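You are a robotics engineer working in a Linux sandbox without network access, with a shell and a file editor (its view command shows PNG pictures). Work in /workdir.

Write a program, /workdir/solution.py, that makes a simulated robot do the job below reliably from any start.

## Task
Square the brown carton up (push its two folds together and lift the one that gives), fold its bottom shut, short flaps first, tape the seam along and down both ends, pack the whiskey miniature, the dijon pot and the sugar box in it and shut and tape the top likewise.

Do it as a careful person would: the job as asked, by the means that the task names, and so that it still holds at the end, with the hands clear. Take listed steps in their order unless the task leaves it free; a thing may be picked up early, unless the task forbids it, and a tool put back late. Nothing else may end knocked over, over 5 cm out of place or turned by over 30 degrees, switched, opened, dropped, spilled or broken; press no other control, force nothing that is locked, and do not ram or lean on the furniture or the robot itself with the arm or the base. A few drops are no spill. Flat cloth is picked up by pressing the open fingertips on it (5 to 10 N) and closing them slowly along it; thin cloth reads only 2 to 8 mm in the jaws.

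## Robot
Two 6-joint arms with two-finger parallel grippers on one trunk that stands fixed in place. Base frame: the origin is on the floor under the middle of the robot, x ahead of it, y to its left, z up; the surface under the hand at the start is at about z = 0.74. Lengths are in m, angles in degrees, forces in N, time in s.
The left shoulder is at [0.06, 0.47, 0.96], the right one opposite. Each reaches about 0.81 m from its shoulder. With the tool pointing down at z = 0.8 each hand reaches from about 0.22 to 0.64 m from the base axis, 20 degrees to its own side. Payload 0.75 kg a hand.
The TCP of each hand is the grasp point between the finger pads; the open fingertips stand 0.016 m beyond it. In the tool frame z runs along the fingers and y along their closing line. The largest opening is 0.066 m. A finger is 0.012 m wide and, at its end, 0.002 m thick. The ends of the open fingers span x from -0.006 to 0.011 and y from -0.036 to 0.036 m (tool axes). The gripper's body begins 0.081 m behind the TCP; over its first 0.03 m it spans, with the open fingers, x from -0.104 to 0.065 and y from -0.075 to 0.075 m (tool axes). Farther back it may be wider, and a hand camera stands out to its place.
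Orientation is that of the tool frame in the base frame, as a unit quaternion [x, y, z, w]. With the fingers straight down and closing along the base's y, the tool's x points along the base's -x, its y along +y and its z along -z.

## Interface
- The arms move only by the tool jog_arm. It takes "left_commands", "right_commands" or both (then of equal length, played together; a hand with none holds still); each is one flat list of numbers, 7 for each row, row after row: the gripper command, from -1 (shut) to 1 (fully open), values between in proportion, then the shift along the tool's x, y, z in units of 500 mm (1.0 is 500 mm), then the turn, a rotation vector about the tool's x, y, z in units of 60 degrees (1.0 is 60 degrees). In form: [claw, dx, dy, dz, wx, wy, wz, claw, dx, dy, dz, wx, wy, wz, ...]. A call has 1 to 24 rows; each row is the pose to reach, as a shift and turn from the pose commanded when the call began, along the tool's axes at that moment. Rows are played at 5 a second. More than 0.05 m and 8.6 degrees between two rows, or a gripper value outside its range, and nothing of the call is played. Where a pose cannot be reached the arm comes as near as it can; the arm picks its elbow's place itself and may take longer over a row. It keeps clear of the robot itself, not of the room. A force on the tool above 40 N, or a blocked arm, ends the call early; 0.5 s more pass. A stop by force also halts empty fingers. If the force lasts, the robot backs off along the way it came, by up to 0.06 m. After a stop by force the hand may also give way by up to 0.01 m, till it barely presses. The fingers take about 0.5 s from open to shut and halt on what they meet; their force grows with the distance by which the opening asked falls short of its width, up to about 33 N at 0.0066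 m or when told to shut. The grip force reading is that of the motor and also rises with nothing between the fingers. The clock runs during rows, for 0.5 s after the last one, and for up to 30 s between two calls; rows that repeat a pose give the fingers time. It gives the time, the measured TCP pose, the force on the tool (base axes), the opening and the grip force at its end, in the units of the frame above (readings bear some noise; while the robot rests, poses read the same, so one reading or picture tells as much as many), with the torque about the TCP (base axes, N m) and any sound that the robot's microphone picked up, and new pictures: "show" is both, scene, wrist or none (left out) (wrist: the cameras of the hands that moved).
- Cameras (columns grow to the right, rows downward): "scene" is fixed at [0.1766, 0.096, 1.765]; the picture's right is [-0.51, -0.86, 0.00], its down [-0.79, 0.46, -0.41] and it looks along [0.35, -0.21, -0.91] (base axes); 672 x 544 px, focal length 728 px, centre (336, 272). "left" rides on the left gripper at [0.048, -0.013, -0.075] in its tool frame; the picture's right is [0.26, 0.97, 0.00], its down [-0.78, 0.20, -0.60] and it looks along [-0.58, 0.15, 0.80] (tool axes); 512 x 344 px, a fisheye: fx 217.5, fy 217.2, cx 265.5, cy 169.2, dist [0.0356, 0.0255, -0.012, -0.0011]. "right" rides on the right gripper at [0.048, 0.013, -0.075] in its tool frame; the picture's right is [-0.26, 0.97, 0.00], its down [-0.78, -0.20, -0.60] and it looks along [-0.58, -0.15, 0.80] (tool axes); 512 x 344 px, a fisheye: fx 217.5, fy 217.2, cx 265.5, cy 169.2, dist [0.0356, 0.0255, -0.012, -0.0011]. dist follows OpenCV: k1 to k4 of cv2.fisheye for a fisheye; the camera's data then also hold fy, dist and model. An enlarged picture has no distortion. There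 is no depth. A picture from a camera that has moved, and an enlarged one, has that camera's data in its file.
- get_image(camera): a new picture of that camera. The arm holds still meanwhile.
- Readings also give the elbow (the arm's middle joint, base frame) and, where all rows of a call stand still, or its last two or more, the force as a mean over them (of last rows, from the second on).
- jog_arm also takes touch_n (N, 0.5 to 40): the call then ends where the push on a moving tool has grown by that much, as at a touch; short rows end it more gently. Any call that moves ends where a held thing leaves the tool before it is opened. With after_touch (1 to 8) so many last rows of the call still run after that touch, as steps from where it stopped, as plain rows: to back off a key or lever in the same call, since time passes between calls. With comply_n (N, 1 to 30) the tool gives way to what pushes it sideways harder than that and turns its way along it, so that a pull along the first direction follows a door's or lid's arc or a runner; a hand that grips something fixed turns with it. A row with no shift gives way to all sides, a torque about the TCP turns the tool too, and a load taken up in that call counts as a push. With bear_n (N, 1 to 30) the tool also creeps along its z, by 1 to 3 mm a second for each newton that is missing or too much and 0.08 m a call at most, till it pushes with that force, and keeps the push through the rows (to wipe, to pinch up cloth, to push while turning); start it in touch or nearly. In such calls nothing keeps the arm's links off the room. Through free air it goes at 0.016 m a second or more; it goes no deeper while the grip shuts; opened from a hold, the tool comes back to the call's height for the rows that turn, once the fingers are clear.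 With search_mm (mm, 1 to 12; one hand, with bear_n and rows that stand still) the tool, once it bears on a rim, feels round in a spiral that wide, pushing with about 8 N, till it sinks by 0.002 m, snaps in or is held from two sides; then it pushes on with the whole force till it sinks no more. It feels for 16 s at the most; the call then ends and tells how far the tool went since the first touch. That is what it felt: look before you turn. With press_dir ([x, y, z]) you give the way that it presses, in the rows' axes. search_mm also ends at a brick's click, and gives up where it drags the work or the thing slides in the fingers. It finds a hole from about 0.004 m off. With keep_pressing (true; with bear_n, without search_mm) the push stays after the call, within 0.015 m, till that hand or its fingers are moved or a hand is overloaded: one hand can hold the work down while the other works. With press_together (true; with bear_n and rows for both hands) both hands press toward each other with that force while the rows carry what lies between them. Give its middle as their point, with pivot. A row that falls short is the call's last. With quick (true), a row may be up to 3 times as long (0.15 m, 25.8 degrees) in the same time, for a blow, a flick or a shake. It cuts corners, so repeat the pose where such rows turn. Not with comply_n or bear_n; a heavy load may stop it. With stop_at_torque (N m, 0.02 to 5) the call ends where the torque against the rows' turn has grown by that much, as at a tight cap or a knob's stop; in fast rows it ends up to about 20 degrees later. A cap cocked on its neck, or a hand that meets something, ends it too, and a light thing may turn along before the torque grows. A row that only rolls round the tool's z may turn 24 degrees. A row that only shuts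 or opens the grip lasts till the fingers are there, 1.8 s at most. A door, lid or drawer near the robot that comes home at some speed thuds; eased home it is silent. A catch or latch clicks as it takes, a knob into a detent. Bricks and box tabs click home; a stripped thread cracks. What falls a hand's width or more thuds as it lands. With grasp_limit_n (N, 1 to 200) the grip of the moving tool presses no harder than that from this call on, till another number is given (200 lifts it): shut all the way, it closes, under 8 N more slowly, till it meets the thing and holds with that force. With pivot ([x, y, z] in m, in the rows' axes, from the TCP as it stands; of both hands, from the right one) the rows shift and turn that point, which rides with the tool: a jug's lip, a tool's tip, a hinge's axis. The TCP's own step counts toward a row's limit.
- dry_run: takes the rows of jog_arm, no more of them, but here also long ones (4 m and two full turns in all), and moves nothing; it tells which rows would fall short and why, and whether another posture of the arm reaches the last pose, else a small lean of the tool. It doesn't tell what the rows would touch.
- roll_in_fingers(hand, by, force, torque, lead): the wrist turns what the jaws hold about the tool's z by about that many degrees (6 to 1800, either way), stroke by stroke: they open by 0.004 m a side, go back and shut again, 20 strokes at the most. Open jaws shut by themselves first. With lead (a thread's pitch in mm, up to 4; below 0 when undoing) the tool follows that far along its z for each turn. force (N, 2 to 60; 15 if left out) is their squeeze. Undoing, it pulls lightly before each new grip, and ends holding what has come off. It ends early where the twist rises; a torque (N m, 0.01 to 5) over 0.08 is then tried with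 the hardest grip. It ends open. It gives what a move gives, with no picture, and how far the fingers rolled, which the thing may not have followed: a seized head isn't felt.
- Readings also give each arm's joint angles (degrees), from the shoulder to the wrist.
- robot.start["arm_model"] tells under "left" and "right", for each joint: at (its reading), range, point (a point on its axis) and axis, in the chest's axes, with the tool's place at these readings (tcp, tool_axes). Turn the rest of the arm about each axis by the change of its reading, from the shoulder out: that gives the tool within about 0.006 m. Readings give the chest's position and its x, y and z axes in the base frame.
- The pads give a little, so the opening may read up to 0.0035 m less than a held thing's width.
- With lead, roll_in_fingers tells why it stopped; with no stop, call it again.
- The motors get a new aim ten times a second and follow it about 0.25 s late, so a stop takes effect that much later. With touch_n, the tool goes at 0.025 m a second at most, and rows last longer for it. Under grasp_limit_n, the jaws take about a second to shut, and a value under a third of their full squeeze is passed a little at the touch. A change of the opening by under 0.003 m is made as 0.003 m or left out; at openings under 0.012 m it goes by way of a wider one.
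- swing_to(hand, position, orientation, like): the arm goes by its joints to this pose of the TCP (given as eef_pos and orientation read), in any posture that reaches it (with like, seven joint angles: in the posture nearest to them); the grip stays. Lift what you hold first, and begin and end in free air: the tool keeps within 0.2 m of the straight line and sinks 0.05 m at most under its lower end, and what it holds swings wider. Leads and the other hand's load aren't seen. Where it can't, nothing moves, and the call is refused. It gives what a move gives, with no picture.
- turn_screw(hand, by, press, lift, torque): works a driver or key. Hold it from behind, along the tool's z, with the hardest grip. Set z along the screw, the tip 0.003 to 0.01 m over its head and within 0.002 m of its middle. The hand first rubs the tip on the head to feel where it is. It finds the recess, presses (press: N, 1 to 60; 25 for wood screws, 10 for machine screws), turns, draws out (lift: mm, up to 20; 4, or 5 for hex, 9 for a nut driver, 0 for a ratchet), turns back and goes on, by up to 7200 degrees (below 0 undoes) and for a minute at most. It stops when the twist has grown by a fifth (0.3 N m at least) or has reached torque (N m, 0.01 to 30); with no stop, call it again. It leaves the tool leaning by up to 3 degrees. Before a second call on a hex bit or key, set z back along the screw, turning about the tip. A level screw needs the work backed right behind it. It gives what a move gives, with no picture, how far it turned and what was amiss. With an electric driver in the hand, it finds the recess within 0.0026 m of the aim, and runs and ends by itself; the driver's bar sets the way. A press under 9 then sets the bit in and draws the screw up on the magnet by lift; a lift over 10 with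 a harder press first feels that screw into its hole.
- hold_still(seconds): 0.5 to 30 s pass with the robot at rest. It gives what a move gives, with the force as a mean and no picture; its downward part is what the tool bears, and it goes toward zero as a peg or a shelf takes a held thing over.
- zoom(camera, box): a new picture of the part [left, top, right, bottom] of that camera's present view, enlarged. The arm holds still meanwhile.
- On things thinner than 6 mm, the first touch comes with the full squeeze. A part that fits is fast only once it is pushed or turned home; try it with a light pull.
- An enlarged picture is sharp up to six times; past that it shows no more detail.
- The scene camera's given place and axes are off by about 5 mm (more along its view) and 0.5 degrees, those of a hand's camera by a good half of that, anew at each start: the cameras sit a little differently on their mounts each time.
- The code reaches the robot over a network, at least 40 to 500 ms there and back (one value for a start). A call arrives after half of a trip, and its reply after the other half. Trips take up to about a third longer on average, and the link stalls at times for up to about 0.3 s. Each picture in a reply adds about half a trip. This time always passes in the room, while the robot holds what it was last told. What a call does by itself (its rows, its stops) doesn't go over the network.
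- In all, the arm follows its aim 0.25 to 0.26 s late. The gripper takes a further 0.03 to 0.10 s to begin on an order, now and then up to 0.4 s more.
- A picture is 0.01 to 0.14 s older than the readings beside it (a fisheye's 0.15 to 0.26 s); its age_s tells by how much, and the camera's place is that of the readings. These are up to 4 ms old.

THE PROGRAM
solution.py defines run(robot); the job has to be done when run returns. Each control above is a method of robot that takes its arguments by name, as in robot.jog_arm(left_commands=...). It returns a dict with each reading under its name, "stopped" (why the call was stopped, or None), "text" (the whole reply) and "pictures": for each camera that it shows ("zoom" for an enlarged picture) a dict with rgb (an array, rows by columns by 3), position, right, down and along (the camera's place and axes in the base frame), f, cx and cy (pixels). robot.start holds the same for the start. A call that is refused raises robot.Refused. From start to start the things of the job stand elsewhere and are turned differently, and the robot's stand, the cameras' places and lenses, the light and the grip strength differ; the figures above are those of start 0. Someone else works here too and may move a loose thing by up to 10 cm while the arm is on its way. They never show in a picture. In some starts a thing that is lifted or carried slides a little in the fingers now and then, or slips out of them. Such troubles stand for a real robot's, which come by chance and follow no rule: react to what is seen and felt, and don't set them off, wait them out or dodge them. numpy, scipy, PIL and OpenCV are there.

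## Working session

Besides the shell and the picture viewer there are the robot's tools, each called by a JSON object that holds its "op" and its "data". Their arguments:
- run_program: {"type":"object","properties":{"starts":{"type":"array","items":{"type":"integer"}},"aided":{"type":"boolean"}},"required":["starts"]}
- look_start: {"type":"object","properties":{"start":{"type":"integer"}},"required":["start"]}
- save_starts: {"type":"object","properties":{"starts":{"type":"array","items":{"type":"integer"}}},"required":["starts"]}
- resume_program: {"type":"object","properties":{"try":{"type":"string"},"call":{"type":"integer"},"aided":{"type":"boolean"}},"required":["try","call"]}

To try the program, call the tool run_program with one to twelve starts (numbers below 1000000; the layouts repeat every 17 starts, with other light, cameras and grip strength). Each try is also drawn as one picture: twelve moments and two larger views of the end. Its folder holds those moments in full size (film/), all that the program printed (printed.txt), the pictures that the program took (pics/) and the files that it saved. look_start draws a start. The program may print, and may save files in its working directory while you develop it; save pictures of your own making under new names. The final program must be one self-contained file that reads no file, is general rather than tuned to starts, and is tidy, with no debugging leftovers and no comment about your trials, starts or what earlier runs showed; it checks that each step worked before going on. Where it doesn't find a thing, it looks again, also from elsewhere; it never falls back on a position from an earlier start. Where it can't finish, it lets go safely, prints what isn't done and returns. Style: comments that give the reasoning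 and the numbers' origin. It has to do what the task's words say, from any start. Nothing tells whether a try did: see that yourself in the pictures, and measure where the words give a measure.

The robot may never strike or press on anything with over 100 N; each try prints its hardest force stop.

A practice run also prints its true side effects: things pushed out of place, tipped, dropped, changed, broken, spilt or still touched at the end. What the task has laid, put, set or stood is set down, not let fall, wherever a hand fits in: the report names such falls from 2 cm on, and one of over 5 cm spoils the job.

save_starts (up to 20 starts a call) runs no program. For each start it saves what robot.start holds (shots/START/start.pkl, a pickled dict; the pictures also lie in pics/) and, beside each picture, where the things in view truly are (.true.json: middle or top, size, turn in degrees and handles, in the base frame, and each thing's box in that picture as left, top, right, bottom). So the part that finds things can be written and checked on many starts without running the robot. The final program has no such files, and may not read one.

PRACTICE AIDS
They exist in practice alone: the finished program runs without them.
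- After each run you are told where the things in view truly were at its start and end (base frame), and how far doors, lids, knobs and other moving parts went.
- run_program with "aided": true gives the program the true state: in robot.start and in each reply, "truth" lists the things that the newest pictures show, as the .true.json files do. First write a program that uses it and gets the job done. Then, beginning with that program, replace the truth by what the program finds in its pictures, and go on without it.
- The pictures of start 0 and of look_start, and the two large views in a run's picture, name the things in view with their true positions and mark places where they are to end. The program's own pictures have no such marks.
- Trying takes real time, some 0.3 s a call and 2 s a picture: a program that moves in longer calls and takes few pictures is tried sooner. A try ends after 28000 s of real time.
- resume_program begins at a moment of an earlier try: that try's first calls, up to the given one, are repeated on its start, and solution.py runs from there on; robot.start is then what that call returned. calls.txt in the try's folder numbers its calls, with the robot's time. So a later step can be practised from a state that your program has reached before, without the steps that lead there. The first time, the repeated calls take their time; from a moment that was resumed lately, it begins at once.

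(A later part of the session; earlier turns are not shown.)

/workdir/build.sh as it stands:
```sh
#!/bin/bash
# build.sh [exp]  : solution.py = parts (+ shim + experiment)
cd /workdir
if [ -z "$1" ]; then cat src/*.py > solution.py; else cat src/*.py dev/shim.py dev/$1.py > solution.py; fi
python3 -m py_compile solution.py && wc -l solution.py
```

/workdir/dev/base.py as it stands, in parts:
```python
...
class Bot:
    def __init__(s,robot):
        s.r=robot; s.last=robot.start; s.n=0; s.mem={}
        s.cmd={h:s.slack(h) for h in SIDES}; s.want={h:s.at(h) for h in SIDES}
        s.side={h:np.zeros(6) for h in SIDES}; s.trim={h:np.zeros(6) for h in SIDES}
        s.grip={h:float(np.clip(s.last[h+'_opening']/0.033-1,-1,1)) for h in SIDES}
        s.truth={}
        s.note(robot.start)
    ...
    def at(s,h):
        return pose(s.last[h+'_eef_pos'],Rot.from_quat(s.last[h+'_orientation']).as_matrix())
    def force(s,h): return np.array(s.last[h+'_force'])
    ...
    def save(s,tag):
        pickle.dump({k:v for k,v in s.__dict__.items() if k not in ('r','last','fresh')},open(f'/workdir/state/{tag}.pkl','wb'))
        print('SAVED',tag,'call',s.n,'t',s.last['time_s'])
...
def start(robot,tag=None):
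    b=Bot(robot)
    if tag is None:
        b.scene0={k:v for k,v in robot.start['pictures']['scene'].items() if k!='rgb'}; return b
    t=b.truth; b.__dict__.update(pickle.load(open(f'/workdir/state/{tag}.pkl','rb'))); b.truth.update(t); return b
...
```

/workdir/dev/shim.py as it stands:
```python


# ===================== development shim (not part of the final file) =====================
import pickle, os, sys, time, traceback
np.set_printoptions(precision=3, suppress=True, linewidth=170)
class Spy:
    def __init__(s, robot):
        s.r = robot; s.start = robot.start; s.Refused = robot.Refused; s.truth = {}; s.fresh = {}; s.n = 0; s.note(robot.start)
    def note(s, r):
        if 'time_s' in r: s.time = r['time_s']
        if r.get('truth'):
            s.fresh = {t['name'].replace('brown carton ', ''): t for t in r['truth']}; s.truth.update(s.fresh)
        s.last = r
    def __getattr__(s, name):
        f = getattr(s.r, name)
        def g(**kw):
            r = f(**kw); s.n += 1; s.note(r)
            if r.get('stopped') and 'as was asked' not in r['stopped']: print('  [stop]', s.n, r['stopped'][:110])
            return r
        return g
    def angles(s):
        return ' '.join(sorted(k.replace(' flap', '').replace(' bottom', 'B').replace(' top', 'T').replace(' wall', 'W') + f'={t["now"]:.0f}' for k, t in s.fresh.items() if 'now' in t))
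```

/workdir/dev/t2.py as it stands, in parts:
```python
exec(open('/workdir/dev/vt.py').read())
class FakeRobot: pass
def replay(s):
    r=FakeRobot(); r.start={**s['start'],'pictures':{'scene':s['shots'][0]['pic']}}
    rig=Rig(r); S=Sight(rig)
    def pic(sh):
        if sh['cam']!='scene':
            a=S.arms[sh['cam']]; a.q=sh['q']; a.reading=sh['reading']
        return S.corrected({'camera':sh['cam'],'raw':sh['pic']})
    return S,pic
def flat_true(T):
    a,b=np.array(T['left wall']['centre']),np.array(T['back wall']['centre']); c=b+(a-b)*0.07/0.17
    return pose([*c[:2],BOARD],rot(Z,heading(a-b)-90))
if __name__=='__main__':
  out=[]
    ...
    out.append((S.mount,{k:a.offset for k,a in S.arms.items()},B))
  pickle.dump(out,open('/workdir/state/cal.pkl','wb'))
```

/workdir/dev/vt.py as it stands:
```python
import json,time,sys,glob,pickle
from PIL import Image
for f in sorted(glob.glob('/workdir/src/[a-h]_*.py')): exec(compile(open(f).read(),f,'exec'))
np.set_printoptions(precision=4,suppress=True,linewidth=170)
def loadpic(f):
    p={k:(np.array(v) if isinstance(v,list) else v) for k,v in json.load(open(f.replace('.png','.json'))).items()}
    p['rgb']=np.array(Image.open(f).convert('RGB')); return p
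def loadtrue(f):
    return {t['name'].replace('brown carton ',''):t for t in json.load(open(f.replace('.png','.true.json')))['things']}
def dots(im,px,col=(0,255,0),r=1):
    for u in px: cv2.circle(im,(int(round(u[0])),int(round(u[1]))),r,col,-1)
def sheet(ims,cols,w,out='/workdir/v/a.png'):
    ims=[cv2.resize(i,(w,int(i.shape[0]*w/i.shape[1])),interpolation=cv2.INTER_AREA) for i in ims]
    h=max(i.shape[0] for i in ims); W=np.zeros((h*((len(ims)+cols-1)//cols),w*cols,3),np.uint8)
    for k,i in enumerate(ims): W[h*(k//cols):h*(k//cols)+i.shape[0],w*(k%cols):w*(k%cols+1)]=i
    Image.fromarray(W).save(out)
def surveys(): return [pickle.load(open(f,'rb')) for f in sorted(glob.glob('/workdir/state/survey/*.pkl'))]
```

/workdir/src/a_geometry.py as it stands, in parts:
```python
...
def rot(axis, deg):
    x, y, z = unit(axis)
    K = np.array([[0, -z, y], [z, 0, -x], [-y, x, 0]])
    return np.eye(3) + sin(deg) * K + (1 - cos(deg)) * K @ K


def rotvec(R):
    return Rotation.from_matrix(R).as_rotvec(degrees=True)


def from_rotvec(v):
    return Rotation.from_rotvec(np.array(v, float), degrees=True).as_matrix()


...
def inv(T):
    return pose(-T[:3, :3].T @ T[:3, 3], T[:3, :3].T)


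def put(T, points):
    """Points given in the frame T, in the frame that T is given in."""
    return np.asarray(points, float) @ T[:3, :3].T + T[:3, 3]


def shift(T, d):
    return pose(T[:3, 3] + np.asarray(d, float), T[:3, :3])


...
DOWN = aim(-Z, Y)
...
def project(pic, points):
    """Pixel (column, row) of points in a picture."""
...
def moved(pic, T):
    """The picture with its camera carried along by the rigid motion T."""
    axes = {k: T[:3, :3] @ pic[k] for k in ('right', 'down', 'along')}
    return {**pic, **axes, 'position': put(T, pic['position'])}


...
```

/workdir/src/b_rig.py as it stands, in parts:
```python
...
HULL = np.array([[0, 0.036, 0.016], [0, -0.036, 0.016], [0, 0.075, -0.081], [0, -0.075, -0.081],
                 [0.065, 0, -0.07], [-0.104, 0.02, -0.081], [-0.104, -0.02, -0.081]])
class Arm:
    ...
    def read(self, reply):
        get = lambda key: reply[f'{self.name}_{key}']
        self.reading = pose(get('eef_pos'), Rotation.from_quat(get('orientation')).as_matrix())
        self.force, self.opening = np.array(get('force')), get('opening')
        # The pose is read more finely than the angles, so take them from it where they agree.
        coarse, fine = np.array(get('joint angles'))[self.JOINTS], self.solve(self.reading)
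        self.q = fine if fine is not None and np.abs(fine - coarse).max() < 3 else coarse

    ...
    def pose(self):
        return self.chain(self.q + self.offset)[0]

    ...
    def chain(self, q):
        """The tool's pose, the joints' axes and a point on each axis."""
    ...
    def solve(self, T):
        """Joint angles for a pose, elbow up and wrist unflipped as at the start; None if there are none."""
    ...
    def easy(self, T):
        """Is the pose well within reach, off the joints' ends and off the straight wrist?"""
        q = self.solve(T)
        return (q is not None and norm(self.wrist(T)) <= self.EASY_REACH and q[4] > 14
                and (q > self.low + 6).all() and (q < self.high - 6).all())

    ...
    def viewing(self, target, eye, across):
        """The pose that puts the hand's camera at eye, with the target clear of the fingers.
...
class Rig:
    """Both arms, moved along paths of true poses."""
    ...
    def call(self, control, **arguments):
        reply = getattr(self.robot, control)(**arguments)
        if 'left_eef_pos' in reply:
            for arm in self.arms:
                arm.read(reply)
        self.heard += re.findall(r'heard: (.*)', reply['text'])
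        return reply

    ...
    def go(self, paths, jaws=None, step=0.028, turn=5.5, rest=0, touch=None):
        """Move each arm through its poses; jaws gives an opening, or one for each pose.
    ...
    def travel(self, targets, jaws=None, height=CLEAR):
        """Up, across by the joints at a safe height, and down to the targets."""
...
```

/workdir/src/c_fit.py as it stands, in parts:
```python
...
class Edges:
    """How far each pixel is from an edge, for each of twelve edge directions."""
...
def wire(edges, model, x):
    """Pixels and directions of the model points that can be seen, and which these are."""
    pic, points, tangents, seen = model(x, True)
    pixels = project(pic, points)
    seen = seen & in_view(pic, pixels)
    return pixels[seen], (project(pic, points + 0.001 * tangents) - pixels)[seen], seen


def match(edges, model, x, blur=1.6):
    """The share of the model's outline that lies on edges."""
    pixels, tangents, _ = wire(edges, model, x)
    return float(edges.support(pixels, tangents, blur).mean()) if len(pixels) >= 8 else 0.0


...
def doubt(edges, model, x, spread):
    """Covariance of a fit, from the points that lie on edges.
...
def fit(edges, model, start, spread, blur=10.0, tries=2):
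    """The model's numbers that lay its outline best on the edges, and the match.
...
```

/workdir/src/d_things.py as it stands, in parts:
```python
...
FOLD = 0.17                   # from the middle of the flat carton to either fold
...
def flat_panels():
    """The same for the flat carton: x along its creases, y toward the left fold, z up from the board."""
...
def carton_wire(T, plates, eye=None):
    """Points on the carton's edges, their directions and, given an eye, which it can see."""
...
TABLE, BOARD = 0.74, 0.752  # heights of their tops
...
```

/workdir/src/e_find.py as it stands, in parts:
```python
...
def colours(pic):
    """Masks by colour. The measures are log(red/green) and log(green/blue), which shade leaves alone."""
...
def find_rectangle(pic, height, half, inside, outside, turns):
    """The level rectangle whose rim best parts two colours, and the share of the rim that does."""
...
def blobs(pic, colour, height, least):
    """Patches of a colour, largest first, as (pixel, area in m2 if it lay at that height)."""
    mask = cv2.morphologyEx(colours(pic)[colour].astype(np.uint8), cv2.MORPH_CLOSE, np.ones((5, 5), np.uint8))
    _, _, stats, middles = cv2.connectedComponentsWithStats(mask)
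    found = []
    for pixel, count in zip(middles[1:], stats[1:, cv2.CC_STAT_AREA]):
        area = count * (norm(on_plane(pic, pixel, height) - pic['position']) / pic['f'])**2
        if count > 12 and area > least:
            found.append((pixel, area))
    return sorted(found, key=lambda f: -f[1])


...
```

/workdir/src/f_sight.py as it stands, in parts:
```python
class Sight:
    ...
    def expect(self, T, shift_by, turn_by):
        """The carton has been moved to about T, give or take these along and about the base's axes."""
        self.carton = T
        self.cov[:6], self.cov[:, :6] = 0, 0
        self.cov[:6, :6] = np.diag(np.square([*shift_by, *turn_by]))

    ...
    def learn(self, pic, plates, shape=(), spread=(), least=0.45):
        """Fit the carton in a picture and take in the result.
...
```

```bash
cd /workdir; cat > dev/t3.py <<'E'
exec(open('/workdir/dev/t2.py').read().split("if __name__")[0])
ims=[]
for n,s in enumerate(surveys()):
    if n not in (0,3): continue
    S,pic=replay(s); p=pic(s['shots'][0]); T=s['truth']
    F,sf=find_rectangle(p,BOARD+0.008,(0.121,FOLD),'brown','grey',range(-45,46,3))
    S.expect(shift(F,-0.008*Z),[0.015,0.015,0.0007],[0.2,0.2,2.5])
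    shots=[sh for sh in s['shots'] if sh['tag'] in('scene','flat')]
    for sh in shots: S.learn(pic(sh),lambda _:flat_panels())
    print('sd',np.sqrt(np.diag(S.cov))[12:24].round(4))
    for sh in shots:
        p=pic(sh); E=Edges(p,colours(p)['brown'])
        def model(x,hide): return (p,*carton_wire(pose(S.carton[:3,3]+x[:3],from_rotvec(x[3:6])@S.carton[:3,:3]),flat_panels(),p['position'] if hide else None))
        x,q=fit(E,model,np.zeros(6),[.004]*3+[1]*3,5); print(sh['cam'],(x*[1e3,1e3,1e3,1,1,1]).round(1),round(q,2),round(match(E,model,np.zeros(6)),2))
        if sh['cam']=='right' and len(ims)<(2 if n==0 else 4):
            px=wire(E,model,np.zeros(6))[0]; im=cv2.resize(p['rgb'],None,fx=3,fy=3,interpolation=cv2.INTER_CUBIC); dots(im,px*3+1,(0,255,0),1)
            a=np.maximum(px.min(0)*3-20,0).astype(int); ims.append(im[a[1]:a[1]+620,a[0]:a[0]+800].copy())
sheet(ims[::2],2,800)
E
python3 dev/t3.py
```

```text
sd [0.0017 0.0017 0.0025 0.2379 0.2399 0.3411 0.2626 0.3552 0.5605 0.3524 0.4899 0.688 ]
scene [-0.3  0.2  0.9 -0.   0.  -0.1] 0.93 0.92
left [0.6 1.1 1.7 0.6 0.4 0.3] 0.74 0.72
left [-0.6  0.4  0.7  0.7  0.5  0.1] 0.79 0.76
left [ 0.  -0.   1.   0.5  0.1  0.2] 0.85 0.83
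left [0.7 0.1 0.5 0.2 0.2 0.1] 0.83 0.8
right [ 0.   0.6  0.5 -0.6  0.3  0.1] 0.7 0.69
right [ 0.8 -1.1  1.4 -0.3  0.4  0.2] 0.78 0.75
right [ 0.8  0.3 -1.2 -0.7  0.1 -0.1] 0.83 0.8
right [-0.1  1.2 -0.1 -0.3 -0.1 -0.1] 0.87 0.83
sd [0.0017 0.0018 0.0025 0.2362 0.2431 0.3411 0.2643 0.3655 0.5681 0.392  0.5283 0.7009]
scene [-0.1 -0.2  0.2 -0.5 -0.5 -0.4] 0.84 0.82
left [ 0.7  0.7 -0.3  0.7 -0.2  0.3] 0.75 0.72
left [-1.1  2.4  2.2  0.9 -0.1  0.2] 0.74 0.69
left [-0.  -0.8 -0.9  0.4 -0.2  0.2] 0.81 0.77
left [ 0.1  0.1  0.5  0.8 -0.2  0.1] 0.77 0.74
right [ 4.   0.6 -3.8 -2.4 -1.3 -0.4] 0.68 0.55
right [ 0.3 -1.9 -0.4 -1.8  0.2  0.2] 0.69 0.66
right [-0.9  1.4 -1.9 -0.6 -0.5  0.6] 0.73 0.64
right [ -4.2   2.9 -13.8  -1.7  -0.2   0.1] 0.79 0.52
```

View /workdir/v/a.png

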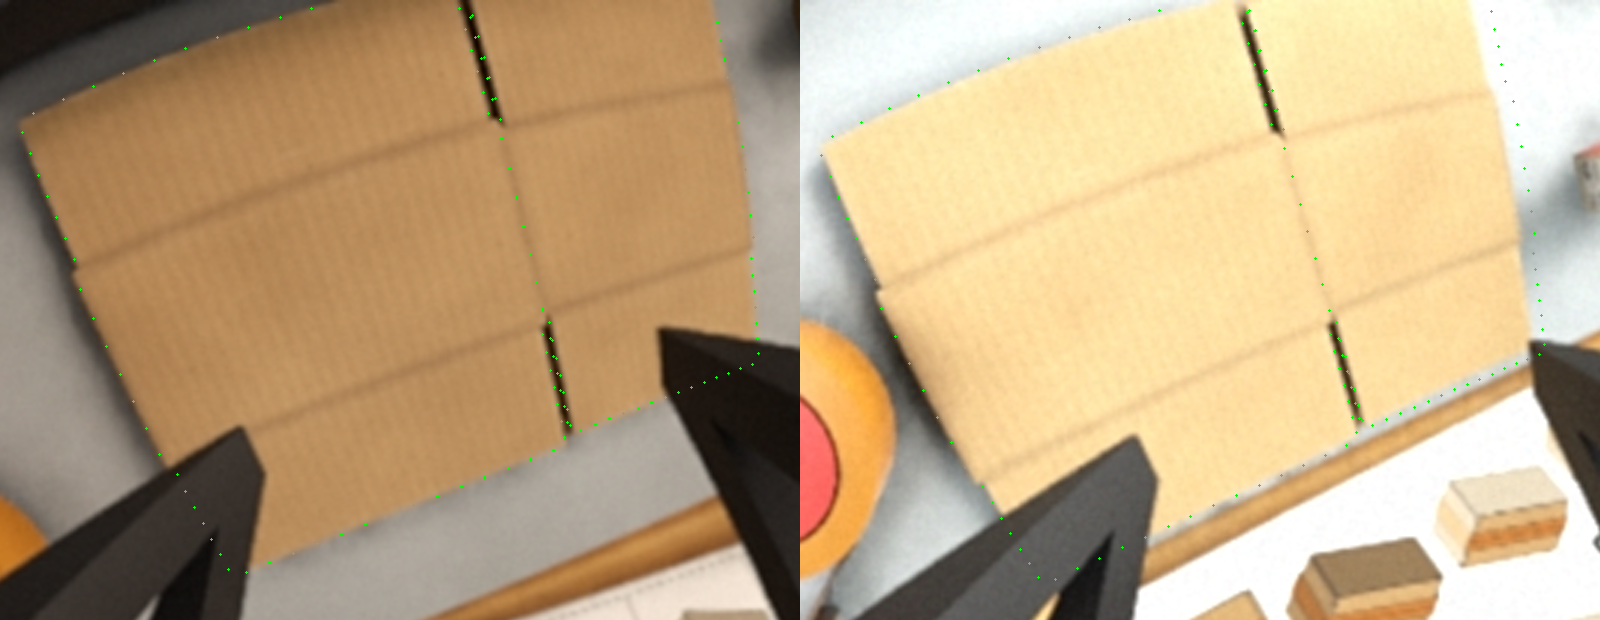

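```bash
cd /workdir; cat > dev/t4.py <<'E'
exec(open('/workdir/dev/t2.py').read().split("if __name__")[0])
from scipy.optimize import least_squares
cal=pickle.load(open('/workdir/state/cal.pkl','rb'))
for n,s in enumerate(surveys()):
    if n not in (0,3,4): continue
    S,pic=replay(s); S.mount=cal[n][0]
    for k,a in S.arms.items(): a.offset=cal[n][1][k]
    Ft=flat_true(s['truth'])
    for h in ('left','right'):
        a=S.arms[h]; M=[]
        for sh in s['shots']:
            if sh['tag']=='flat' and sh['cam']==h:
                p=pic(sh); E=Edges(p,colours(p)['brown']); T=lambda x: pose(Ft[:3,3]+x[:3],from_rotvec(x[3:6])@Ft[:3,:3])
                def model(x,hide): return (p,*carton_wire(T(x),flat_panels(),p['position'] if hide else None))
                sp=np.array([.012]*3+[2.5]*3); x,q=fit(E,model,np.zeros(6),sp,14,4); C=doubt(E,model,x,sp)
                M.append((sh['q'],inv(a.pose@S.mount[h])@T(x),C+np.diag(np.square([.0005]*3+[.15]*3)),q))
        def res(v,pr=False):
            out=[v[:6]/[.5,.6,.7,2.5,2.5,2.5],v[6:9]/.003,v[9:12]/.35]
            for q,rel,C,ql in M:
                A=a.chain(q+v[:6])[0]@pose(v[6:9],from_rotvec(v[9:12]))@rel; d=np.r_[A[:3,3]-Ft[:3,3],rotvec(A[:3,:3]@Ft[:3,:3].T)]
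                if pr: print('   ',(d*[1e3,1e3,1e3,1,1,1]).round(1),(np.sqrt(np.diag(C))*[1e3,1e3,1e3,1,1,1]).round(1),round(ql,2))
                out.append(np.linalg.solve(np.linalg.cholesky(C),d))
            return np.concatenate(out)
        r=least_squares(res,np.zeros(12)); print(n,h,r.x[:6].round(1),(r.x[6:9]*1e3).round(1),r.x[9:].round(2),round(2*r.cost)); res(r.x,n==3)
E
python3 dev/t4.py
```

```text
0 left [-0.2 -0.2  0.3  2.  -2.1 -1.6] [ 0.4  4.3 -2.2] [ 0.09 -0.12  0.03] 11
0 right [ 0.5 -0.3  0.9 -0.3 -3.1  3.8] [ 3.7 -1.8 -4.4] [-0.16 -0.22  0.07] 28
3 left [-0.4 -0.2  0.2  1.3  0.4 -2.2] [-0.1  3.6  1.1] [0.43 0.14 0.04] 25
    [ 0.4 -0.6 -0.9  0.5 -0.6  0.3] [0.9 1.4 1.9 0.6 0.8 0.4] 0.73
    [-1.7  4.9  4.4  1.3 -0.4  0.1] [1.5 1.6 1.8 0.6 0.9 0.7] 0.74
    [ 0.9 -1.  -3.6  0.3 -1.3  0.4] [0.9 1.1 2.  0.6 0.9 0.3] 0.81
    [-0.4 -0.   0.4  0.7 -0.4  0.2] [0.9 1.3 1.8 0.6 0.8 0.3] 0.77
3 right [-3.3  0.5  0.5  9.4 -2.1 -2.5] [  5.9   3.6 -10. ] [-0.42 -0.54 -0.05] 185
    [ 3.7  0.5  0.3 -1.5 -1.5 -0.5] [1.6 0.8 1.5 0.8 1.2 0.4] 0.7
    [ 2.3 -3.4  5.2 -2.3  1.  -0.5] [1.2 1.1 1.9 0.8 0.9 0.5] 0.74
    [-1.   0.5 -1.8 -0.5  0.2  0. ] [1.1 0.9 2.3 0.9 1.3 0.4] 0.73
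    [-3.5  3.6 -2.2 -1.1  1.2  0.7] [3.1 1.3 2.9 1.  1.2 0.7] 0.83
4 left [-0.5 -0.8  0.6  1.5 -0.1  0.5] [ 7.6  3.5 -3.8] [ 0.06 -0.05 -0.01] 27
4 right [ 0.6 -0.   0.5 -1.8 -1.5 -2. ] [-2.1 -2.4 -0.3] [ 0.14 -0.25 -0.04] 11
```

```bash
cd /workdir; cat > dev/exp.py <<'E'
def run(robot):
    spy=Spy(robot); rig=Rig(spy); L,R=rig.arms; out=[]; g=np.random.default_rng(1)
    def shot(cam,tag):
        r=rig.call('get_image',camera=cam); a=L if cam=='left' else R
        out.append(dict(tag=tag,cam=cam,pic=r['pictures'][cam],q=a.q.copy(),drag=a.drag.copy(),reading=a.reading.copy(),truth=dict(spy.fresh)))
    park={L:pose([0.28,0.45,1.1],DOWN),R:pose([0.25,-0.75,1.1],rot(Z,-30)@DOWN)}
    rig.go(park)
    shot('scene','scene'); T=dict(spy.truth)
    c=np.array(T['back wall']['centre'])+[0,0.07,0]
    for a in (L,R):
        n=0
        while n<18:
            eye=c+[g.uniform(-0.14,0.08),a.out[1]*g.uniform(-0.08,0.3),g.uniform(0.24,0.32)]
            P=a.viewing(c,eye,rot(Z,g.uniform(-110,110))@Y)
            if not a.easy(P) or put(P,HULL)[:,2].min()<0.88: continue
            rig.travel({a:P},height=0.88); shot(a.name,'flat'); n+=1
        rig.travel({a:park[a]})
    key=f"{T['back wall']['centre'][0]:.3f}"
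    os.makedirs('/workdir/state/many',exist_ok=True)
    pickle.dump(dict(start={k:v for k,v in robot.start.items() if k!='pictures'},shots=out,truth=dict(spy.truth)),open(f'/workdir/state/many/{key}.pkl','wb'))
E
./build.sh exp
```

```text
957 solution.py
```

{"op": "run_program", "data": {"starts": [24,27], "aided": true}}

```text
start 24: the program ran to its end; ended at 305 s after 212 calls; force stops 0; side effects: none; picture: runs/057_start24/film.png
truly, at the start (base frame, m): brown carton middle [0.372, -0.195, 0.754], turned -90.0 degrees; whiskey miniature middle [0.413, 0.083, 0.792], turned -80.0 degrees; brown carton inside top [0.327, -0.195, 0.825], turned -90.0 degrees; dijon pot middle [0.268, 0.078, 0.785], turned -80.0 degrees; sugar box middle [0.512, 0.064, 0.791], turned 2.0 degrees; brown carton back wall middle [0.372, -0.335, 0.763], turned to 178.0 degrees (shut 90.0, open 0.0); brown carton back bottom flap middle [0.286, -0.335, 0.763], turned to 0.0 degrees (shut 90.0, open 0.0); brown carton left bottom flap middle [0.29, -0.165, 0.76], turned to 0.0 degrees (shut 90.0, open 0.0); brown carton front bottom flap middle [0.286, -0.195, 0.754], turned to 0.0 degrees (shut 90.0, open 0.0); brown carton left wall middle [0.372, -0.165, 0.76], turned to 2.0 degrees (shut 90.0, open 0.0); grey packing board middle [0.397, -0.265, 0.746], turned -90.0 degrees; brown carton back top flap middle [0.458, -0.335, 0.763], turned to 0.0 degrees (shut 90.0, open 0.0); brown carton left top flap middle [0.455, -0.165, 0.76], turned to 0.0 degrees (shut 90.0, open 0.0); brown carton front top flap middle [0.458, -0.195, 0.754], turned to 0.0 degrees (shut 90.0, open 0.0)
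truly, at the end (base frame, m): brown carton middle [0.372, -0.195, 0.754], turned -90.0 degrees; whiskey miniature middle [0.413, 0.083, 0.792], turned -80.0 degrees; brown carton inside top [0.327, -0.195, 0.825], turned -90.0 degrees; dijon pot middle [0.268, 0.078, 0.785], turned -80.0 degrees; sugar box middle [0.512, 0.064, 0.791], turned 2.0 degrees; red tape gun middle [0.396, -0.58, 0.781], turned 0.0 degrees
truly, parts that move: brown carton back wall turns from 90 (shut) to 0 (open) degrees: 178 at the start, 178 to 178 on the way, 178 at the end; brown carton back bottom flap turns from 90 (shut) to 0 (open) degrees: 0 at the start, 0 to 0 on the way, 0 at the end; brown carton left bottom flap turns from 90 (shut) to 0 (open) degrees: 0 at the start, 0 to 0 on the way, 0 at the end; brown carton front bottom flap turns from 90 (shut) to 0 (open) degrees: 0 at the start, 0 to 0 on the way, 0 at the end; brown carton left wall turns from 90 (shut) to 0 (open) degrees: 2 at the start, 2 to 2 on the way, 2 at the end; brown carton back top flap turns from 90 (shut) to 0 (open) degrees: 0 at the start, 0 to 0 on the way, 0 at the end; brown carton left top flap turns from 90 (shut) to 0 (open) degrees: 0 at the start, 0 to 0 on the way, 0 at the end; brown carton front top flap turns from 90 (shut) to 0 (open) degrees: 0 at the start, 0 to 0 on the way, 0 at the end

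start 27: the program ran to its end; ended at 372 s after 213 calls; force stops 0; side effects: none; picture: runs/057_start27/film.png
truly, at the start (base frame, m): whiskey miniature middle [0.51, 0.194, 0.792], turned 76.0 degrees; brown carton inside top [0.428, -0.093, 0.825], turned -87.0 degrees; dijon pot middle [0.492, 0.11, 0.785], turned -112.0 degrees; sugar box middle [0.616, 0.108, 0.791], turned -108.0 degrees; brown carton left bottom flap middle [0.388, -0.065, 0.76], turned to 0.0 degrees (shut 90.0, open 0.0); brown carton front bottom flap middle [0.386, -0.096, 0.754], turned to 0.0 degrees (shut 90.0, open 0.0); brown carton left wall middle [0.47, -0.06, 0.76], turned to 2.0 degrees (shut 90.0, open 0.0); brown carton back bottom flap middle [0.394, -0.235, 0.763], turned to 0.0 degrees (shut 90.0, open 0.0); brown carton left top flap middle [0.553, -0.055, 0.76], turned to 0.0 degrees (shut 90.0, open 0.0); grey packing board middle [0.452, -0.224, 0.746], turned -91.0 degrees; brown carton back wall middle [0.481, -0.23, 0.763], turned to 178.0 degrees (shut 90.0, open 0.0); brown carton front top flap middle [0.558, -0.085, 0.754], turned to 0.0 degrees (shut 90.0, open 0.0); brown carton back top flap middle [0.567, -0.225, 0.763], turned to 0.0 degrees (shut 90.0, open 0.0)
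truly, at the end (base frame, m): brown carton middle [0.472, -0.09, 0.754], turned -87.0 degrees; whiskey miniature middle [0.51, 0.194, 0.792], turned 76.0 degrees; brown carton inside top [0.428, -0.093, 0.825], turned -87.0 degrees; dijon pot middle [0.492, 0.11, 0.785], turned -112.0 degrees; sugar box middle [0.616, 0.108, 0.791], turned -108.0 degrees; red tape gun middle [0.444, -0.538, 0.781], turned -1.0 degrees
truly, parts that move: brown carton left bottom flap turns from 90 (shut) to 0 (open) degrees: 0 at the start, 0 to 0 on the way, 0 at the end; brown carton front bottom flap turns from 90 (shut) to 0 (open) degrees: 0 at the start, 0 to 0 on the way, 0 at the end; brown carton left wall turns from 90 (shut) to 0 (open) degrees: 2 at the start, 2 to 2 on the way, 2 at the end; brown carton back bottom flap turns from 90 (shut) to 0 (open) degrees: 0 at the start, 0 to 0 on the way, 0 at the end; brown carton left top flap turns from 90 (shut) to 0 (open) degrees: 0 at the start, 0 to 0 on the way, 0 at the end; brown carton back wall turns from 90 (shut) to 0 (open) degrees: 178 at the start, 178 to 178 on the way, 178 at the end; brown carton front top flap turns from 90 (shut) to 0 (open) degrees: 0 at the start, 0 to 0 on the way, 0 at the end; brown carton back top flap turns from 90 (shut) to 0 (open) degrees: 0 at the start, 0 to 0 on the way, 0 at the end
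```

```bash
cd /workdir; cat > dev/t5.py <<'E'
exec(open('/workdir/dev/t2.py').read().split("if __name__")[0])
from scipy.optimize import least_squares
import os
for f in sorted(glob.glob('/workdir/state/many/*.pkl')):
    s=pickle.load(open(f,'rb')); S,pic=replay(s); Ft=flat_true(s['truth']); cf=f.replace('.pkl','.fit')
    if not os.path.exists(cf):
        S.expect(Ft,[.0005]*3,[.2]*3); S.cov[15:18,15:18]*=1
        for sh in s['shots']: S.learn(pic(sh),lambda _:flat_panels())
        MM={}
        for h in ('left','right'):
          a=S.arms[h]; M=MM[h]=[]
          for sh in s['shots']:
            if sh['tag']=='flat' and sh['cam']==h:
                p=pic(sh); E=Edges(p,colours(p)['brown']); T=lambda x: pose(Ft[:3,3]+x[:3],from_rotvec(x[3:6])@Ft[:3,:3])
                def model(x,hide): return (p,*carton_wire(T(x),flat_panels(),p['position'] if hide else None))
                sp=np.array([.012]*3+[2.5]*3); x,q=fit(E,model,np.zeros(6),sp,14,3); C=doubt(E,model,x,sp)
                M.append((sh['q'],inv(a.pose@S.mount[h])@T(x),C+np.diag(np.square([.0005]*3+[.15]*3)),q,sh['drag']))
        pickle.dump(MM,open(cf,'wb'))
    MM=pickle.load(open(cf,'rb'))
    for h,M in MM.items():
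        a=S.arms[h]
        def grav(q):
            T,axes,points=a.chain(q)
            tq=lambda w,pt,n=6:(axes*np.cross(pt-points,-w*Z)).sum(1)*(np.arange(6)<n)
            return tq(8.8,points[2],2)+tq(6.9,points[3],3)+tq(7.8,points[3]+0.09*T[:3,2],5)+tq(2,put(T,[-0.05,0,-0.08]))*(np.arange(6)==5)
        feats={'const':None,'grav':lambda m:grav(m[0])/[1,4,3,.5,.5,.1],'sgrav':lambda m:np.tanh(grav(m[0])/0.03),'drag':lambda m:m[4],'gain':lambda m:(m[0]-np.mean([k[0] for k in M],0))/60}
        for name,ft in feats.items():
            F=[np.zeros(6) if ft is None else ft(m) for m in M]
            def res(v,raw=False):
                out=[v[:6]/2.5,v[6:9]/.003,v[9:12]/.35,v[12:]/1.5]; D=[]
                for (q,rel,C,ql,dr),ff in zip(M,F):
                    A=a.chain(q+v[:6]+v[12:]*ff)[0]@pose(v[6:9],from_rotvec(v[9:12]))@rel; d=np.r_[A[:3,3]-Ft[:3,3],rotvec(A[:3,:3]@Ft[:3,:3].T)]
                    D.append(d); out.append(np.linalg.solve(np.linalg.cholesky(C),d))
                return np.array(D) if raw else np.concatenate(out)
            r=least_squares(res,np.zeros(18),loss='soft_l1'); D=res(r.x,True)
            print(f[-9:-4],h,name,r.x[:6].round(1),(r.x[6:9]*1e3).round(1),r.x[12:].round(1) if ft else '',round(2*r.cost),(np.sqrt((D**2).mean(0))*[1e3,1e3,1e3,1,1,1]).round(1))
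E
python3 dev/t5.py
```

```text
0.372 left const [-0.9 -0.4  1.   1.5 -0.6 -0.2] [ 2.6  1.4 -2.6]  63 [0.7 1.  1.7 0.3 0.4 0.2]
0.372 left grav [-0.9  0.1  0.6  1.4 -0.5 -0.3] [ 3.   1.3 -4.7] [-0.  -0.1  0.  -0.2 -0.1  0. ] 61 [0.7 1.  1.7 0.3 0.4 0.2]
0.372 left sgrav [-0.9 -0.3  0.7  1.6 -0.5 -0.3] [ 2.7  1.4 -2.8] [-0.  -0.1  0.3  0.  -0.1  0. ] 60 [0.6 1.  1.7 0.3 0.4 0.2]
0.372 left drag [-0.9 -0.2  0.7  1.5 -0.5 -0.2] [ 2.6  1.6 -3.5] [-0.  -0.1 -0.1 -0.1 -0.   0.1] 51 [0.5 0.9 1.4 0.3 0.4 0.2]
0.372 left gain [-0.9 -0.4  1.1  1.5 -0.7 -0.2] [ 2.7  1.2 -3. ] [-0.2 -0.  -0.2 -0.1 -0.4  0.1] 60 [0.7 1.  1.7 0.3 0.4 0.2]
0.372 right const [ 0.2  0.5  0.2  0.4 -1.4 -0.8] [-0.7  3.3 -6.9]  90 [2.2 0.9 1.2 0.7 0.8 0.2]
0.372 right grav [ 0.2 -0.6 -0.3  0.5 -1.5 -0.7] [-1.2  2.9 -5.9] [ 0.   0.4  0.6  0.3 -0.4 -0.4] 56 [1.2 0.9 1.3 0.7 0.8 0.2]
0.372 right sgrav [ 0.1  0.2  0.1  0.5 -1.3 -0.9] [-1.2  3.1 -5.7] [-0.   0.1  0.   0.2 -0.2 -0.2] 72 [1.6 1.2 1.3 0.7 0.8 0.2]
0.372 right drag [ 0.2  0.3  0.3  0.4 -1.4 -0.8] [-1.   3.3 -6.9] [ 0.   0.1 -0.1  0.1 -0.  -0.2] 80 [2.  0.9 1.1 0.7 0.8 0.2]
0.372 right gain [ 0.1 -0.1  0.   0.3 -0.8 -0.7] [-1.6  2.7 -2.9] [ 0.5  0.8  0.2 -0.5  0.1 -0. ] 54 [1.3 0.8 1.1 0.7 0.8 0.2]
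0.481 left const [-0.8 -0.2  0.3  0.8  1.7 -3.6] [ 2.9 -2.4 -0.5]  33 [0.5 0.8 1.  0.3 0.4 0.2]
0.481 left grav [-0.8 -0.2  0.3  0.8  1.7 -3.6] [ 3.2 -2.4 -0.8] [ 0.   0.  -0.  -0.  -0.1 -0.2] 32 [0.5 0.7 1.  0.3 0.4 0.2]
0.481 left sgrav [-0.8 -0.1  0.2  0.8  1.7 -3.6] [ 3.  -2.3 -0.7] [-0.  -0.   0.1 -0.  -0.  -0.1] 32 [0.6 0.7 0.9 0.3 0.4 0.2]
0.481 left drag [-0.8 -0.2  0.3  0.8  1.7 -3.6] [ 3.  -2.4 -0.5] [-0. -0. -0. -0. -0.  0.] 32 [0.5 0.8 1.  0.3 0.4 0.2]
0.481 left gain [-0.8 -0.2  0.3  0.8  1.6 -3.6] [ 3.  -2.3 -0.9] [-0.2 -0.1 -0.1 -0.   0.  -0. ] 32 [0.5 0.7 0.9 0.3 0.4 0.2]
0.481 right const [ 0.8  0.  -0.1 -2.  -0.5  0.3] [-4.3 -3.2  5.1]  43 [1.3 1.  1.4 0.3 0.4 0.5]
0.481 right grav [ 0.8  0.4  0.  -2.1 -0.6  0.2] [-3.7 -3.4  3.6] [ 0.  -0.  -0.1 -0.3 -0.2 -0.2] 37 [1.3 1.  1.3 0.2 0.4 0.4]
0.481 right sgrav [ 0.7  0.  -0.  -2.  -0.6  0.2] [-4.3 -3.3  4.8] [ 0.   0.  -0.  -0.  -0.1 -0.1] 41 [1.3 1.  1.3 0.3 0.4 0.5]
0.481 right drag [ 0.8  0.1 -0.1 -2.  -0.5  0.3] [-4.3 -3.3  5.1] [ 0. -0. -0.  0.  0. -0.] 42 [1.3 0.9 1.4 0.3 0.4 0.5]
0.481 right gain [ 0.8  0.4 -0.2 -1.9 -0.6  0.1] [-3.6 -3.4  3.4] [-0.   0.5  0.5  0.4  0.5  0.1] 34 [1.1 0.9 1.1 0.2 0.4 0.4]
```

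{"op": "run_program", "data": {"starts": [23], "aided": true}}

```text
start 23: the program ran to its end; ended at 291 s after 200 calls; force stops 0; side effects: none; picture: runs/058_start23/film.png
truly, at the start (base frame, m): whiskey miniature middle [0.273, -0.007, 0.792], turned -127.0 degrees; brown carton inside top [0.358, -0.231, 0.825], turned -91.0 degrees; dijon pot middle [0.397, 0.154, 0.785], turned 68.0 degrees; sugar box middle [0.425, -0.04, 0.791], turned 97.0 degrees; brown carton back wall middle [0.4, -0.372, 0.763], turned to 178.0 degrees (shut 90.0, open 0.0); brown carton back top flap middle [0.487, -0.373, 0.763], turned to 0.0 degrees (shut 90.0, open 0.0); brown carton back bottom flap middle [0.314, -0.37, 0.763], turned to 0.0 degrees (shut 90.0, open 0.0); brown carton front top flap middle [0.489, -0.233, 0.754], turned to 0.0 degrees (shut 90.0, open 0.0); brown carton left wall middle [0.403, -0.202, 0.76], turned to 2.0 degrees (shut 90.0, open 0.0); carton leaflet middle [0.657, -0.265, 0.873], turned -90.0 degrees; brown carton left top flap middle [0.486, -0.203, 0.76], turned to 0.0 degrees (shut 90.0, open 0.0); grey packing board middle [0.352, -0.238, 0.746], turned -91.0 degrees; red tape gun middle [0.346, -0.553, 0.781], turned -1.0 degrees; brown carton front bottom flap middle [0.316, -0.23, 0.754], turned to 0.0 degrees (shut 90.0, open 0.0); brown carton left bottom flap middle [0.321, -0.2, 0.76], turned to 0.0 degrees (shut 90.0, open 0.0)
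truly, at the end (base frame, m): whiskey miniature middle [0.273, -0.007, 0.792], turned -127.0 degrees; brown carton inside top [0.358, -0.231, 0.825], turned -91.0 degrees; dijon pot middle [0.397, 0.154, 0.785], turned 68.0 degrees; sugar box middle [0.425, -0.04, 0.791], turned 97.0 degrees; red tape gun middle [0.346, -0.553, 0.781], turned -1.0 degrees
truly, parts that move: brown carton back wall turns from 90 (shut) to 0 (open) degrees: 178 at the start, 178 to 178 on the way, 178 at the end; brown carton back top flap turns from 90 (shut) to 0 (open) degrees: 0 at the start, 0 to 0 on the way, 0 at the end; brown carton back bottom flap turns from 90 (shut) to 0 (open) degrees: 0 at the start, 0 to 0 on the way, 0 at the end; brown carton front top flap turns from 90 (shut) to 0 (open) degrees: 0 at the start, 0 to 0 on the way, 0 at the end; brown carton left wall turns from 90 (shut) to 0 (open) degrees: 2 at the start, 2 to 2 on the way, 2 at the end; brown carton left top flap turns from 90 (shut) to 0 (open) degrees: 0 at the start, 0 to 0 on the way, 0 at the end; brown carton front bottom flap turns from 90 (shut) to 0 (open) degrees: 0 at the start, 0 to 0 on the way, 0 at the end; brown carton left bottom flap turns from 90 (shut) to 0 (open) degrees: 0 at the start, 0 to 0 on the way, 0 at the end
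```

```bash
cd /workdir; python3 dev/t5.py | grep '^0.400'
```

```text
0.400 left const [-0.5 -0.  -0.   1.5  0.4 -2.6] [-1.3  3.4 -0.2]  100 [1.  2.2 2.8 1.2 0.5 0.5]
0.400 left grav [-0.5 -0.5 -0.   1.5  0.4 -2.9] [-1.3  3.2  0.1] [-0.   0.2  0.1 -0.1 -0.1  0.5] 98 [1.  2.2 2.8 1.2 0.5 0.5]
0.400 left sgrav [-0.5 -0.1  0.   1.7  0.4 -2.8] [-1.3  3.4  0. ] [ 0.  -0.   0.   0.2 -0.   0.2] 99 [1.1 2.2 2.9 1.2 0.5 0.5]
0.400 left drag [-0.5  0.  -0.1  1.5  0.4 -2.6] [-1.1  3.2 -0.6] [-0.   0.  -0.  -0.  -0.1  0.1] 98 [1.  2.2 2.8 1.2 0.5 0.5]
0.400 left gain [-0.4 -0.1  0.2  1.5  0.1 -2.7] [-1.4  3.8 -0.5] [-0.8 -0.5 -0.6 -0.2 -0.4 -0.2] 94 [1.  2.1 2.8 1.1 0.6 0.5]
0.400 right const [-3.4  0.5  0.9 10.  -2.2 -2.3] [  4.5  -0.2 -12.9]  202 [2.6 2.9 5.3 1.9 1.  0.4]
0.400 right grav [-3.6 -1.4 -0.6 10.1 -2.3 -2.5] [ 4.1  0.2 -8.8] [ 0.   0.5  1.4  0.8 -0.4 -0.1] 139 [1.4 2.8 5.  1.8 1.  0.4]
0.400 right sgrav [-3.4  0.   0.7 10.  -2.4 -2.4] [  5.    0.  -11.1] [-0.   0.   0.3  0.3 -0.2 -0. ] 157 [1.7 3.2 5.  1.8 0.9 0.4]
0.400 right drag [-3.4  0.4  0.8 10.  -2.1 -2.3] [  4.4   0.3 -12.1] [-0.   0.1 -0.1 -0.1 -0.1  0. ] 193 [2.2 3.  5.  1.9 1.  0.4]
0.400 right gain [-3.6 -1.   1.2  9.9 -1.8 -2.4] [ 3.3  0.5 -5.4] [ 0.6  0.5 -0.1 -0.9  0.1 -0.1] 134 [1.2 3.  5.3 1.9 1.  0.5]
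```

```bash
cd /workdir; cat > dev/t6.py <<'E'
exec(open('/workdir/dev/t2.py').read().split("if __name__")[0])
from scipy.optimize import least_squares
f='/workdir/state/many/0.400.pkl'
s=pickle.load(open(f,'rb')); S,pic=replay(s); Ft=flat_true(s['truth'])
h='right'; a=S.arms[h]; a.offset=np.array([-3.4,0.5,0.9,10,-2.2,-2.3]); S.mount[h]=pose([0.004,0,-0.008]); M=[]
for sh in s['shots']:
    if sh['tag']=='flat' and sh['cam']==h:
        p=pic(sh); E=Edges(p,colours(p)['brown']); T=lambda x: pose(Ft[:3,3]+x[:3],from_rotvec(x[3:6])@Ft[:3,:3])
        def model(x,hide): return (p,*carton_wire(T(x),flat_panels(),p['position'] if hide else None))
        sp=np.array([.008]*3+[1.5]*3); x,q=fit(E,model,np.zeros(6),sp,10,4); C=doubt(E,model,x,sp)
        M.append((sh['q'],inv(a.pose@S.mount[h])@T(x),C+np.diag(np.square([.0005]*3+[.15]*3)),q,sh['drag']))
def grav(q):
    T,axes,points=a.chain(q)
    tq=lambda w,pt,n=6:(axes*np.cross(pt-points,-w*Z)).sum(1)*(np.arange(6)<n)
    return tq(8.8,points[2],2)+tq(6.9,points[3],3)+tq(7.8,points[3]+0.09*T[:3,2],5)+tq(2,put(T,[-0.05,0,-0.08]))*(np.arange(6)==5)
for name,ft in {'const':lambda m:np.zeros(6),'grav':lambda m:grav(m[0])/[1,4,3,.5,.5,.1]}.items():
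    F=[ft(m) for m in M]
    def res(v,raw=False):
        out=[v[:6]/5,v[6:9]/.004,v[9:12]/.35,v[12:]/1.5]; D=[]
        for (q,rel,C,ql,dr),ff in zip(M,F):
            A=a.chain(q+v[:6]+v[12:]*ff)[0]@pose(v[6:9],from_rotvec(v[9:12]))@rel; d=np.r_[A[:3,3]-Ft[:3,3],rotvec(A[:3,:3]@Ft[:3,:3].T)]
            D.append(d); out.append(np.linalg.solve(np.linalg.cholesky(C),d))
        return np.array(D) if raw else np.concatenate(out)
    r=least_squares(res,np.zeros(18),loss='soft_l1'); D=res(r.x,True)
    print(name,r.x[:6].round(1),(r.x[6:9]*1e3).round(1),r.x[12:].round(1),round(2*r.cost),(np.sqrt((D**2).mean(0))*[1e3,1e3,1e3,1,1,1]).round(1))
for m,d in zip(M,D): print((d*[1e3,1e3,1e3,1,1,1]).round(1),round(m[3],2),m[0].round(0))
E
python3 dev/t6.py
```

```text
const [-3.5  0.5  0.9 10.1 -2.3 -2.4] [  5.1  -0.3 -13.3] [0. 0. 0. 0. 0. 0.] 163 [2.4 1.9 3.3 1.6 0.7 0.3]
grav [-3.6 -1.3 -0.4 10.2 -2.5 -2.6] [ 4.9  0.2 -9.8] [ 0.   0.5  1.4  0.7 -0.4 -0.4] 110 [1.2 1.6 3.  1.5 0.8 0.3]
[-1.7 -0.1  0.6 -1.3 -1.6 -0.2] 0.66 [ 20. -12. 130.  14.  43. 104.]
[ 0.7 -0.1 -2.1 -0.2  0.  -0.5] 0.58 [ 59.  10. 109. -33.  77.   1.]
[-1.4  0.4  0.4 -0.4 -0.9  0.3] 0.59 [31. 18. 85. -3. 90. 23.]
[-1.  -0.3  1.2 -2.  -0.1 -0.2] 0.64 [ 39.  10.  99. -14.  78. -39.]
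[-2.5  1.1  1.2 -2.4 -0.7  0.5] 0.69 [ -8.  -6. 116.  34.  76.  40.]
[-0.3  0.1 -0.9 -0.9  0.7 -0.1] 0.7 [-1. 17. 89. 26. 93. 26.]
[-0.7 -1.2  2.3 -2.6  0.4 -0. ] 0.69 [ 28.  -0. 103.  -6.  75. -61.]
[-0.4 -6.3  7.9 -1.9 -1.3 -0.7] 0.82 [ -22.    6.   95.   26.   94. -103.]
[ 0.  -0.1 -1.3 -0.4  0.3  0.2] 0.69 [ 12.  29.  65.  15. 107.  38.]
[ 0.6  0.3  7.4  1.9 -0.7 -0.2] 0.67 [21.  7. 96.  8. 81. 54.]
[ 0.2 -0.1 -0.9 -0.7  0.7 -0.2] 0.69 [17. 20. 87. 11. 87. 41.]
[-1.2 -0.7 -3.5 -1.2  0.1 -0.2] 0.71 [ 58.  10.  99. -30.  86. -35.]
[-2.   0.  -1.  -1.2 -1.4 -0. ] 0.67 [ 28. -17. 132.   2.  44. 116.]
[ 2.3 -1.1  3.1 -2.3  0.9  0.3] 0.66 [ 25.   6. 100.  -3.  76. -63.]
[-0.8 -0.9  2.9 -1.1  0.2 -0.4] 0.81 [-17.  29.  65.  27. 116. -40.]
[-0.2  1.   1.1 -0.4 -0.4  0.1] 0.58 [36. 24. 83. -8. 89. 34.]
[ 0.4  0.2  0.1 -1.3 -0.2 -0.3] 0.75 [-2. 23. 94. 31. 85. 52.]
[-0.7  0.6 -0.3 -0.5 -0.2  0. ] 0.6 [18. 22. 85. 11. 86. 64.]
```

```bash
cd /workdir; cat > dev/t7.py <<'E'
exec(open('/workdir/dev/vt.py').read())
acc={'left':[],'right':[]}; pos={'left':[],'right':[]}
for n in list(range(35))+[43,50]:
    st=pickle.load(open(f'/workdir/shots/{n}/start.pkl','rb'))
    for h in acc:
        T=pose(st[h+'_eef_pos'],Rotation.from_quat(st[h+'_orientation']).as_matrix()); p=moved(st['pictures'][h],inv(T))
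        pos[h].append([*p['position'],*p['along'],p['f'],p['cx'],p['cy'],st[h+'_opening']])
        y,x=np.mgrid[-0.075:0.075:0.00015,0.04:-0.05:-0.00015]
        px=project(p,np.dstack([x,y if h=='left' else -y,0*x+0.016]).transpose(1,0,2)).astype(np.float32)
        acc[h].append(cv2.remap(p['rgb'],px,None,cv2.INTER_LINEAR))
for h in pos: print(h,np.mean(pos[h],0),np.std(pos[h],0))
A=np.median(acc['left']+acc['right'],0); A=(255*(A/255)**0.55).astype(np.uint8).copy()
for u in range(0,1000,100): cv2.line(A,(u,0),(u,8),(255,0,0)); cv2.putText(A,str(u),(u+2,18),0,.4,(255,0,0))
for v in range(0,600,100): cv2.line(A,(0,v),(8,v),(255,0,0)); cv2.putText(A,str(v),(10,v+4),0,.4,(255,0,0))
Image.fromarray(A).save('/workdir/v/a.png')
E
python3 dev/t7.py
```

```text
left [  0.048   -0.0129  -0.0745  -0.5764   0.1528   0.8027 217.5    265.5    169.2      0.066 ] [0.0006 0.0004 0.0004 0.001  0.001  0.0007 0.     0.     0.     0.0001]
right [  0.048    0.0129  -0.0741  -0.5764  -0.1528   0.8027 217.5    265.5    169.2      0.066 ] [0.0005 0.0005 0.0002 0.001  0.0012 0.0007 0.     0.     0.     0.0001]
```

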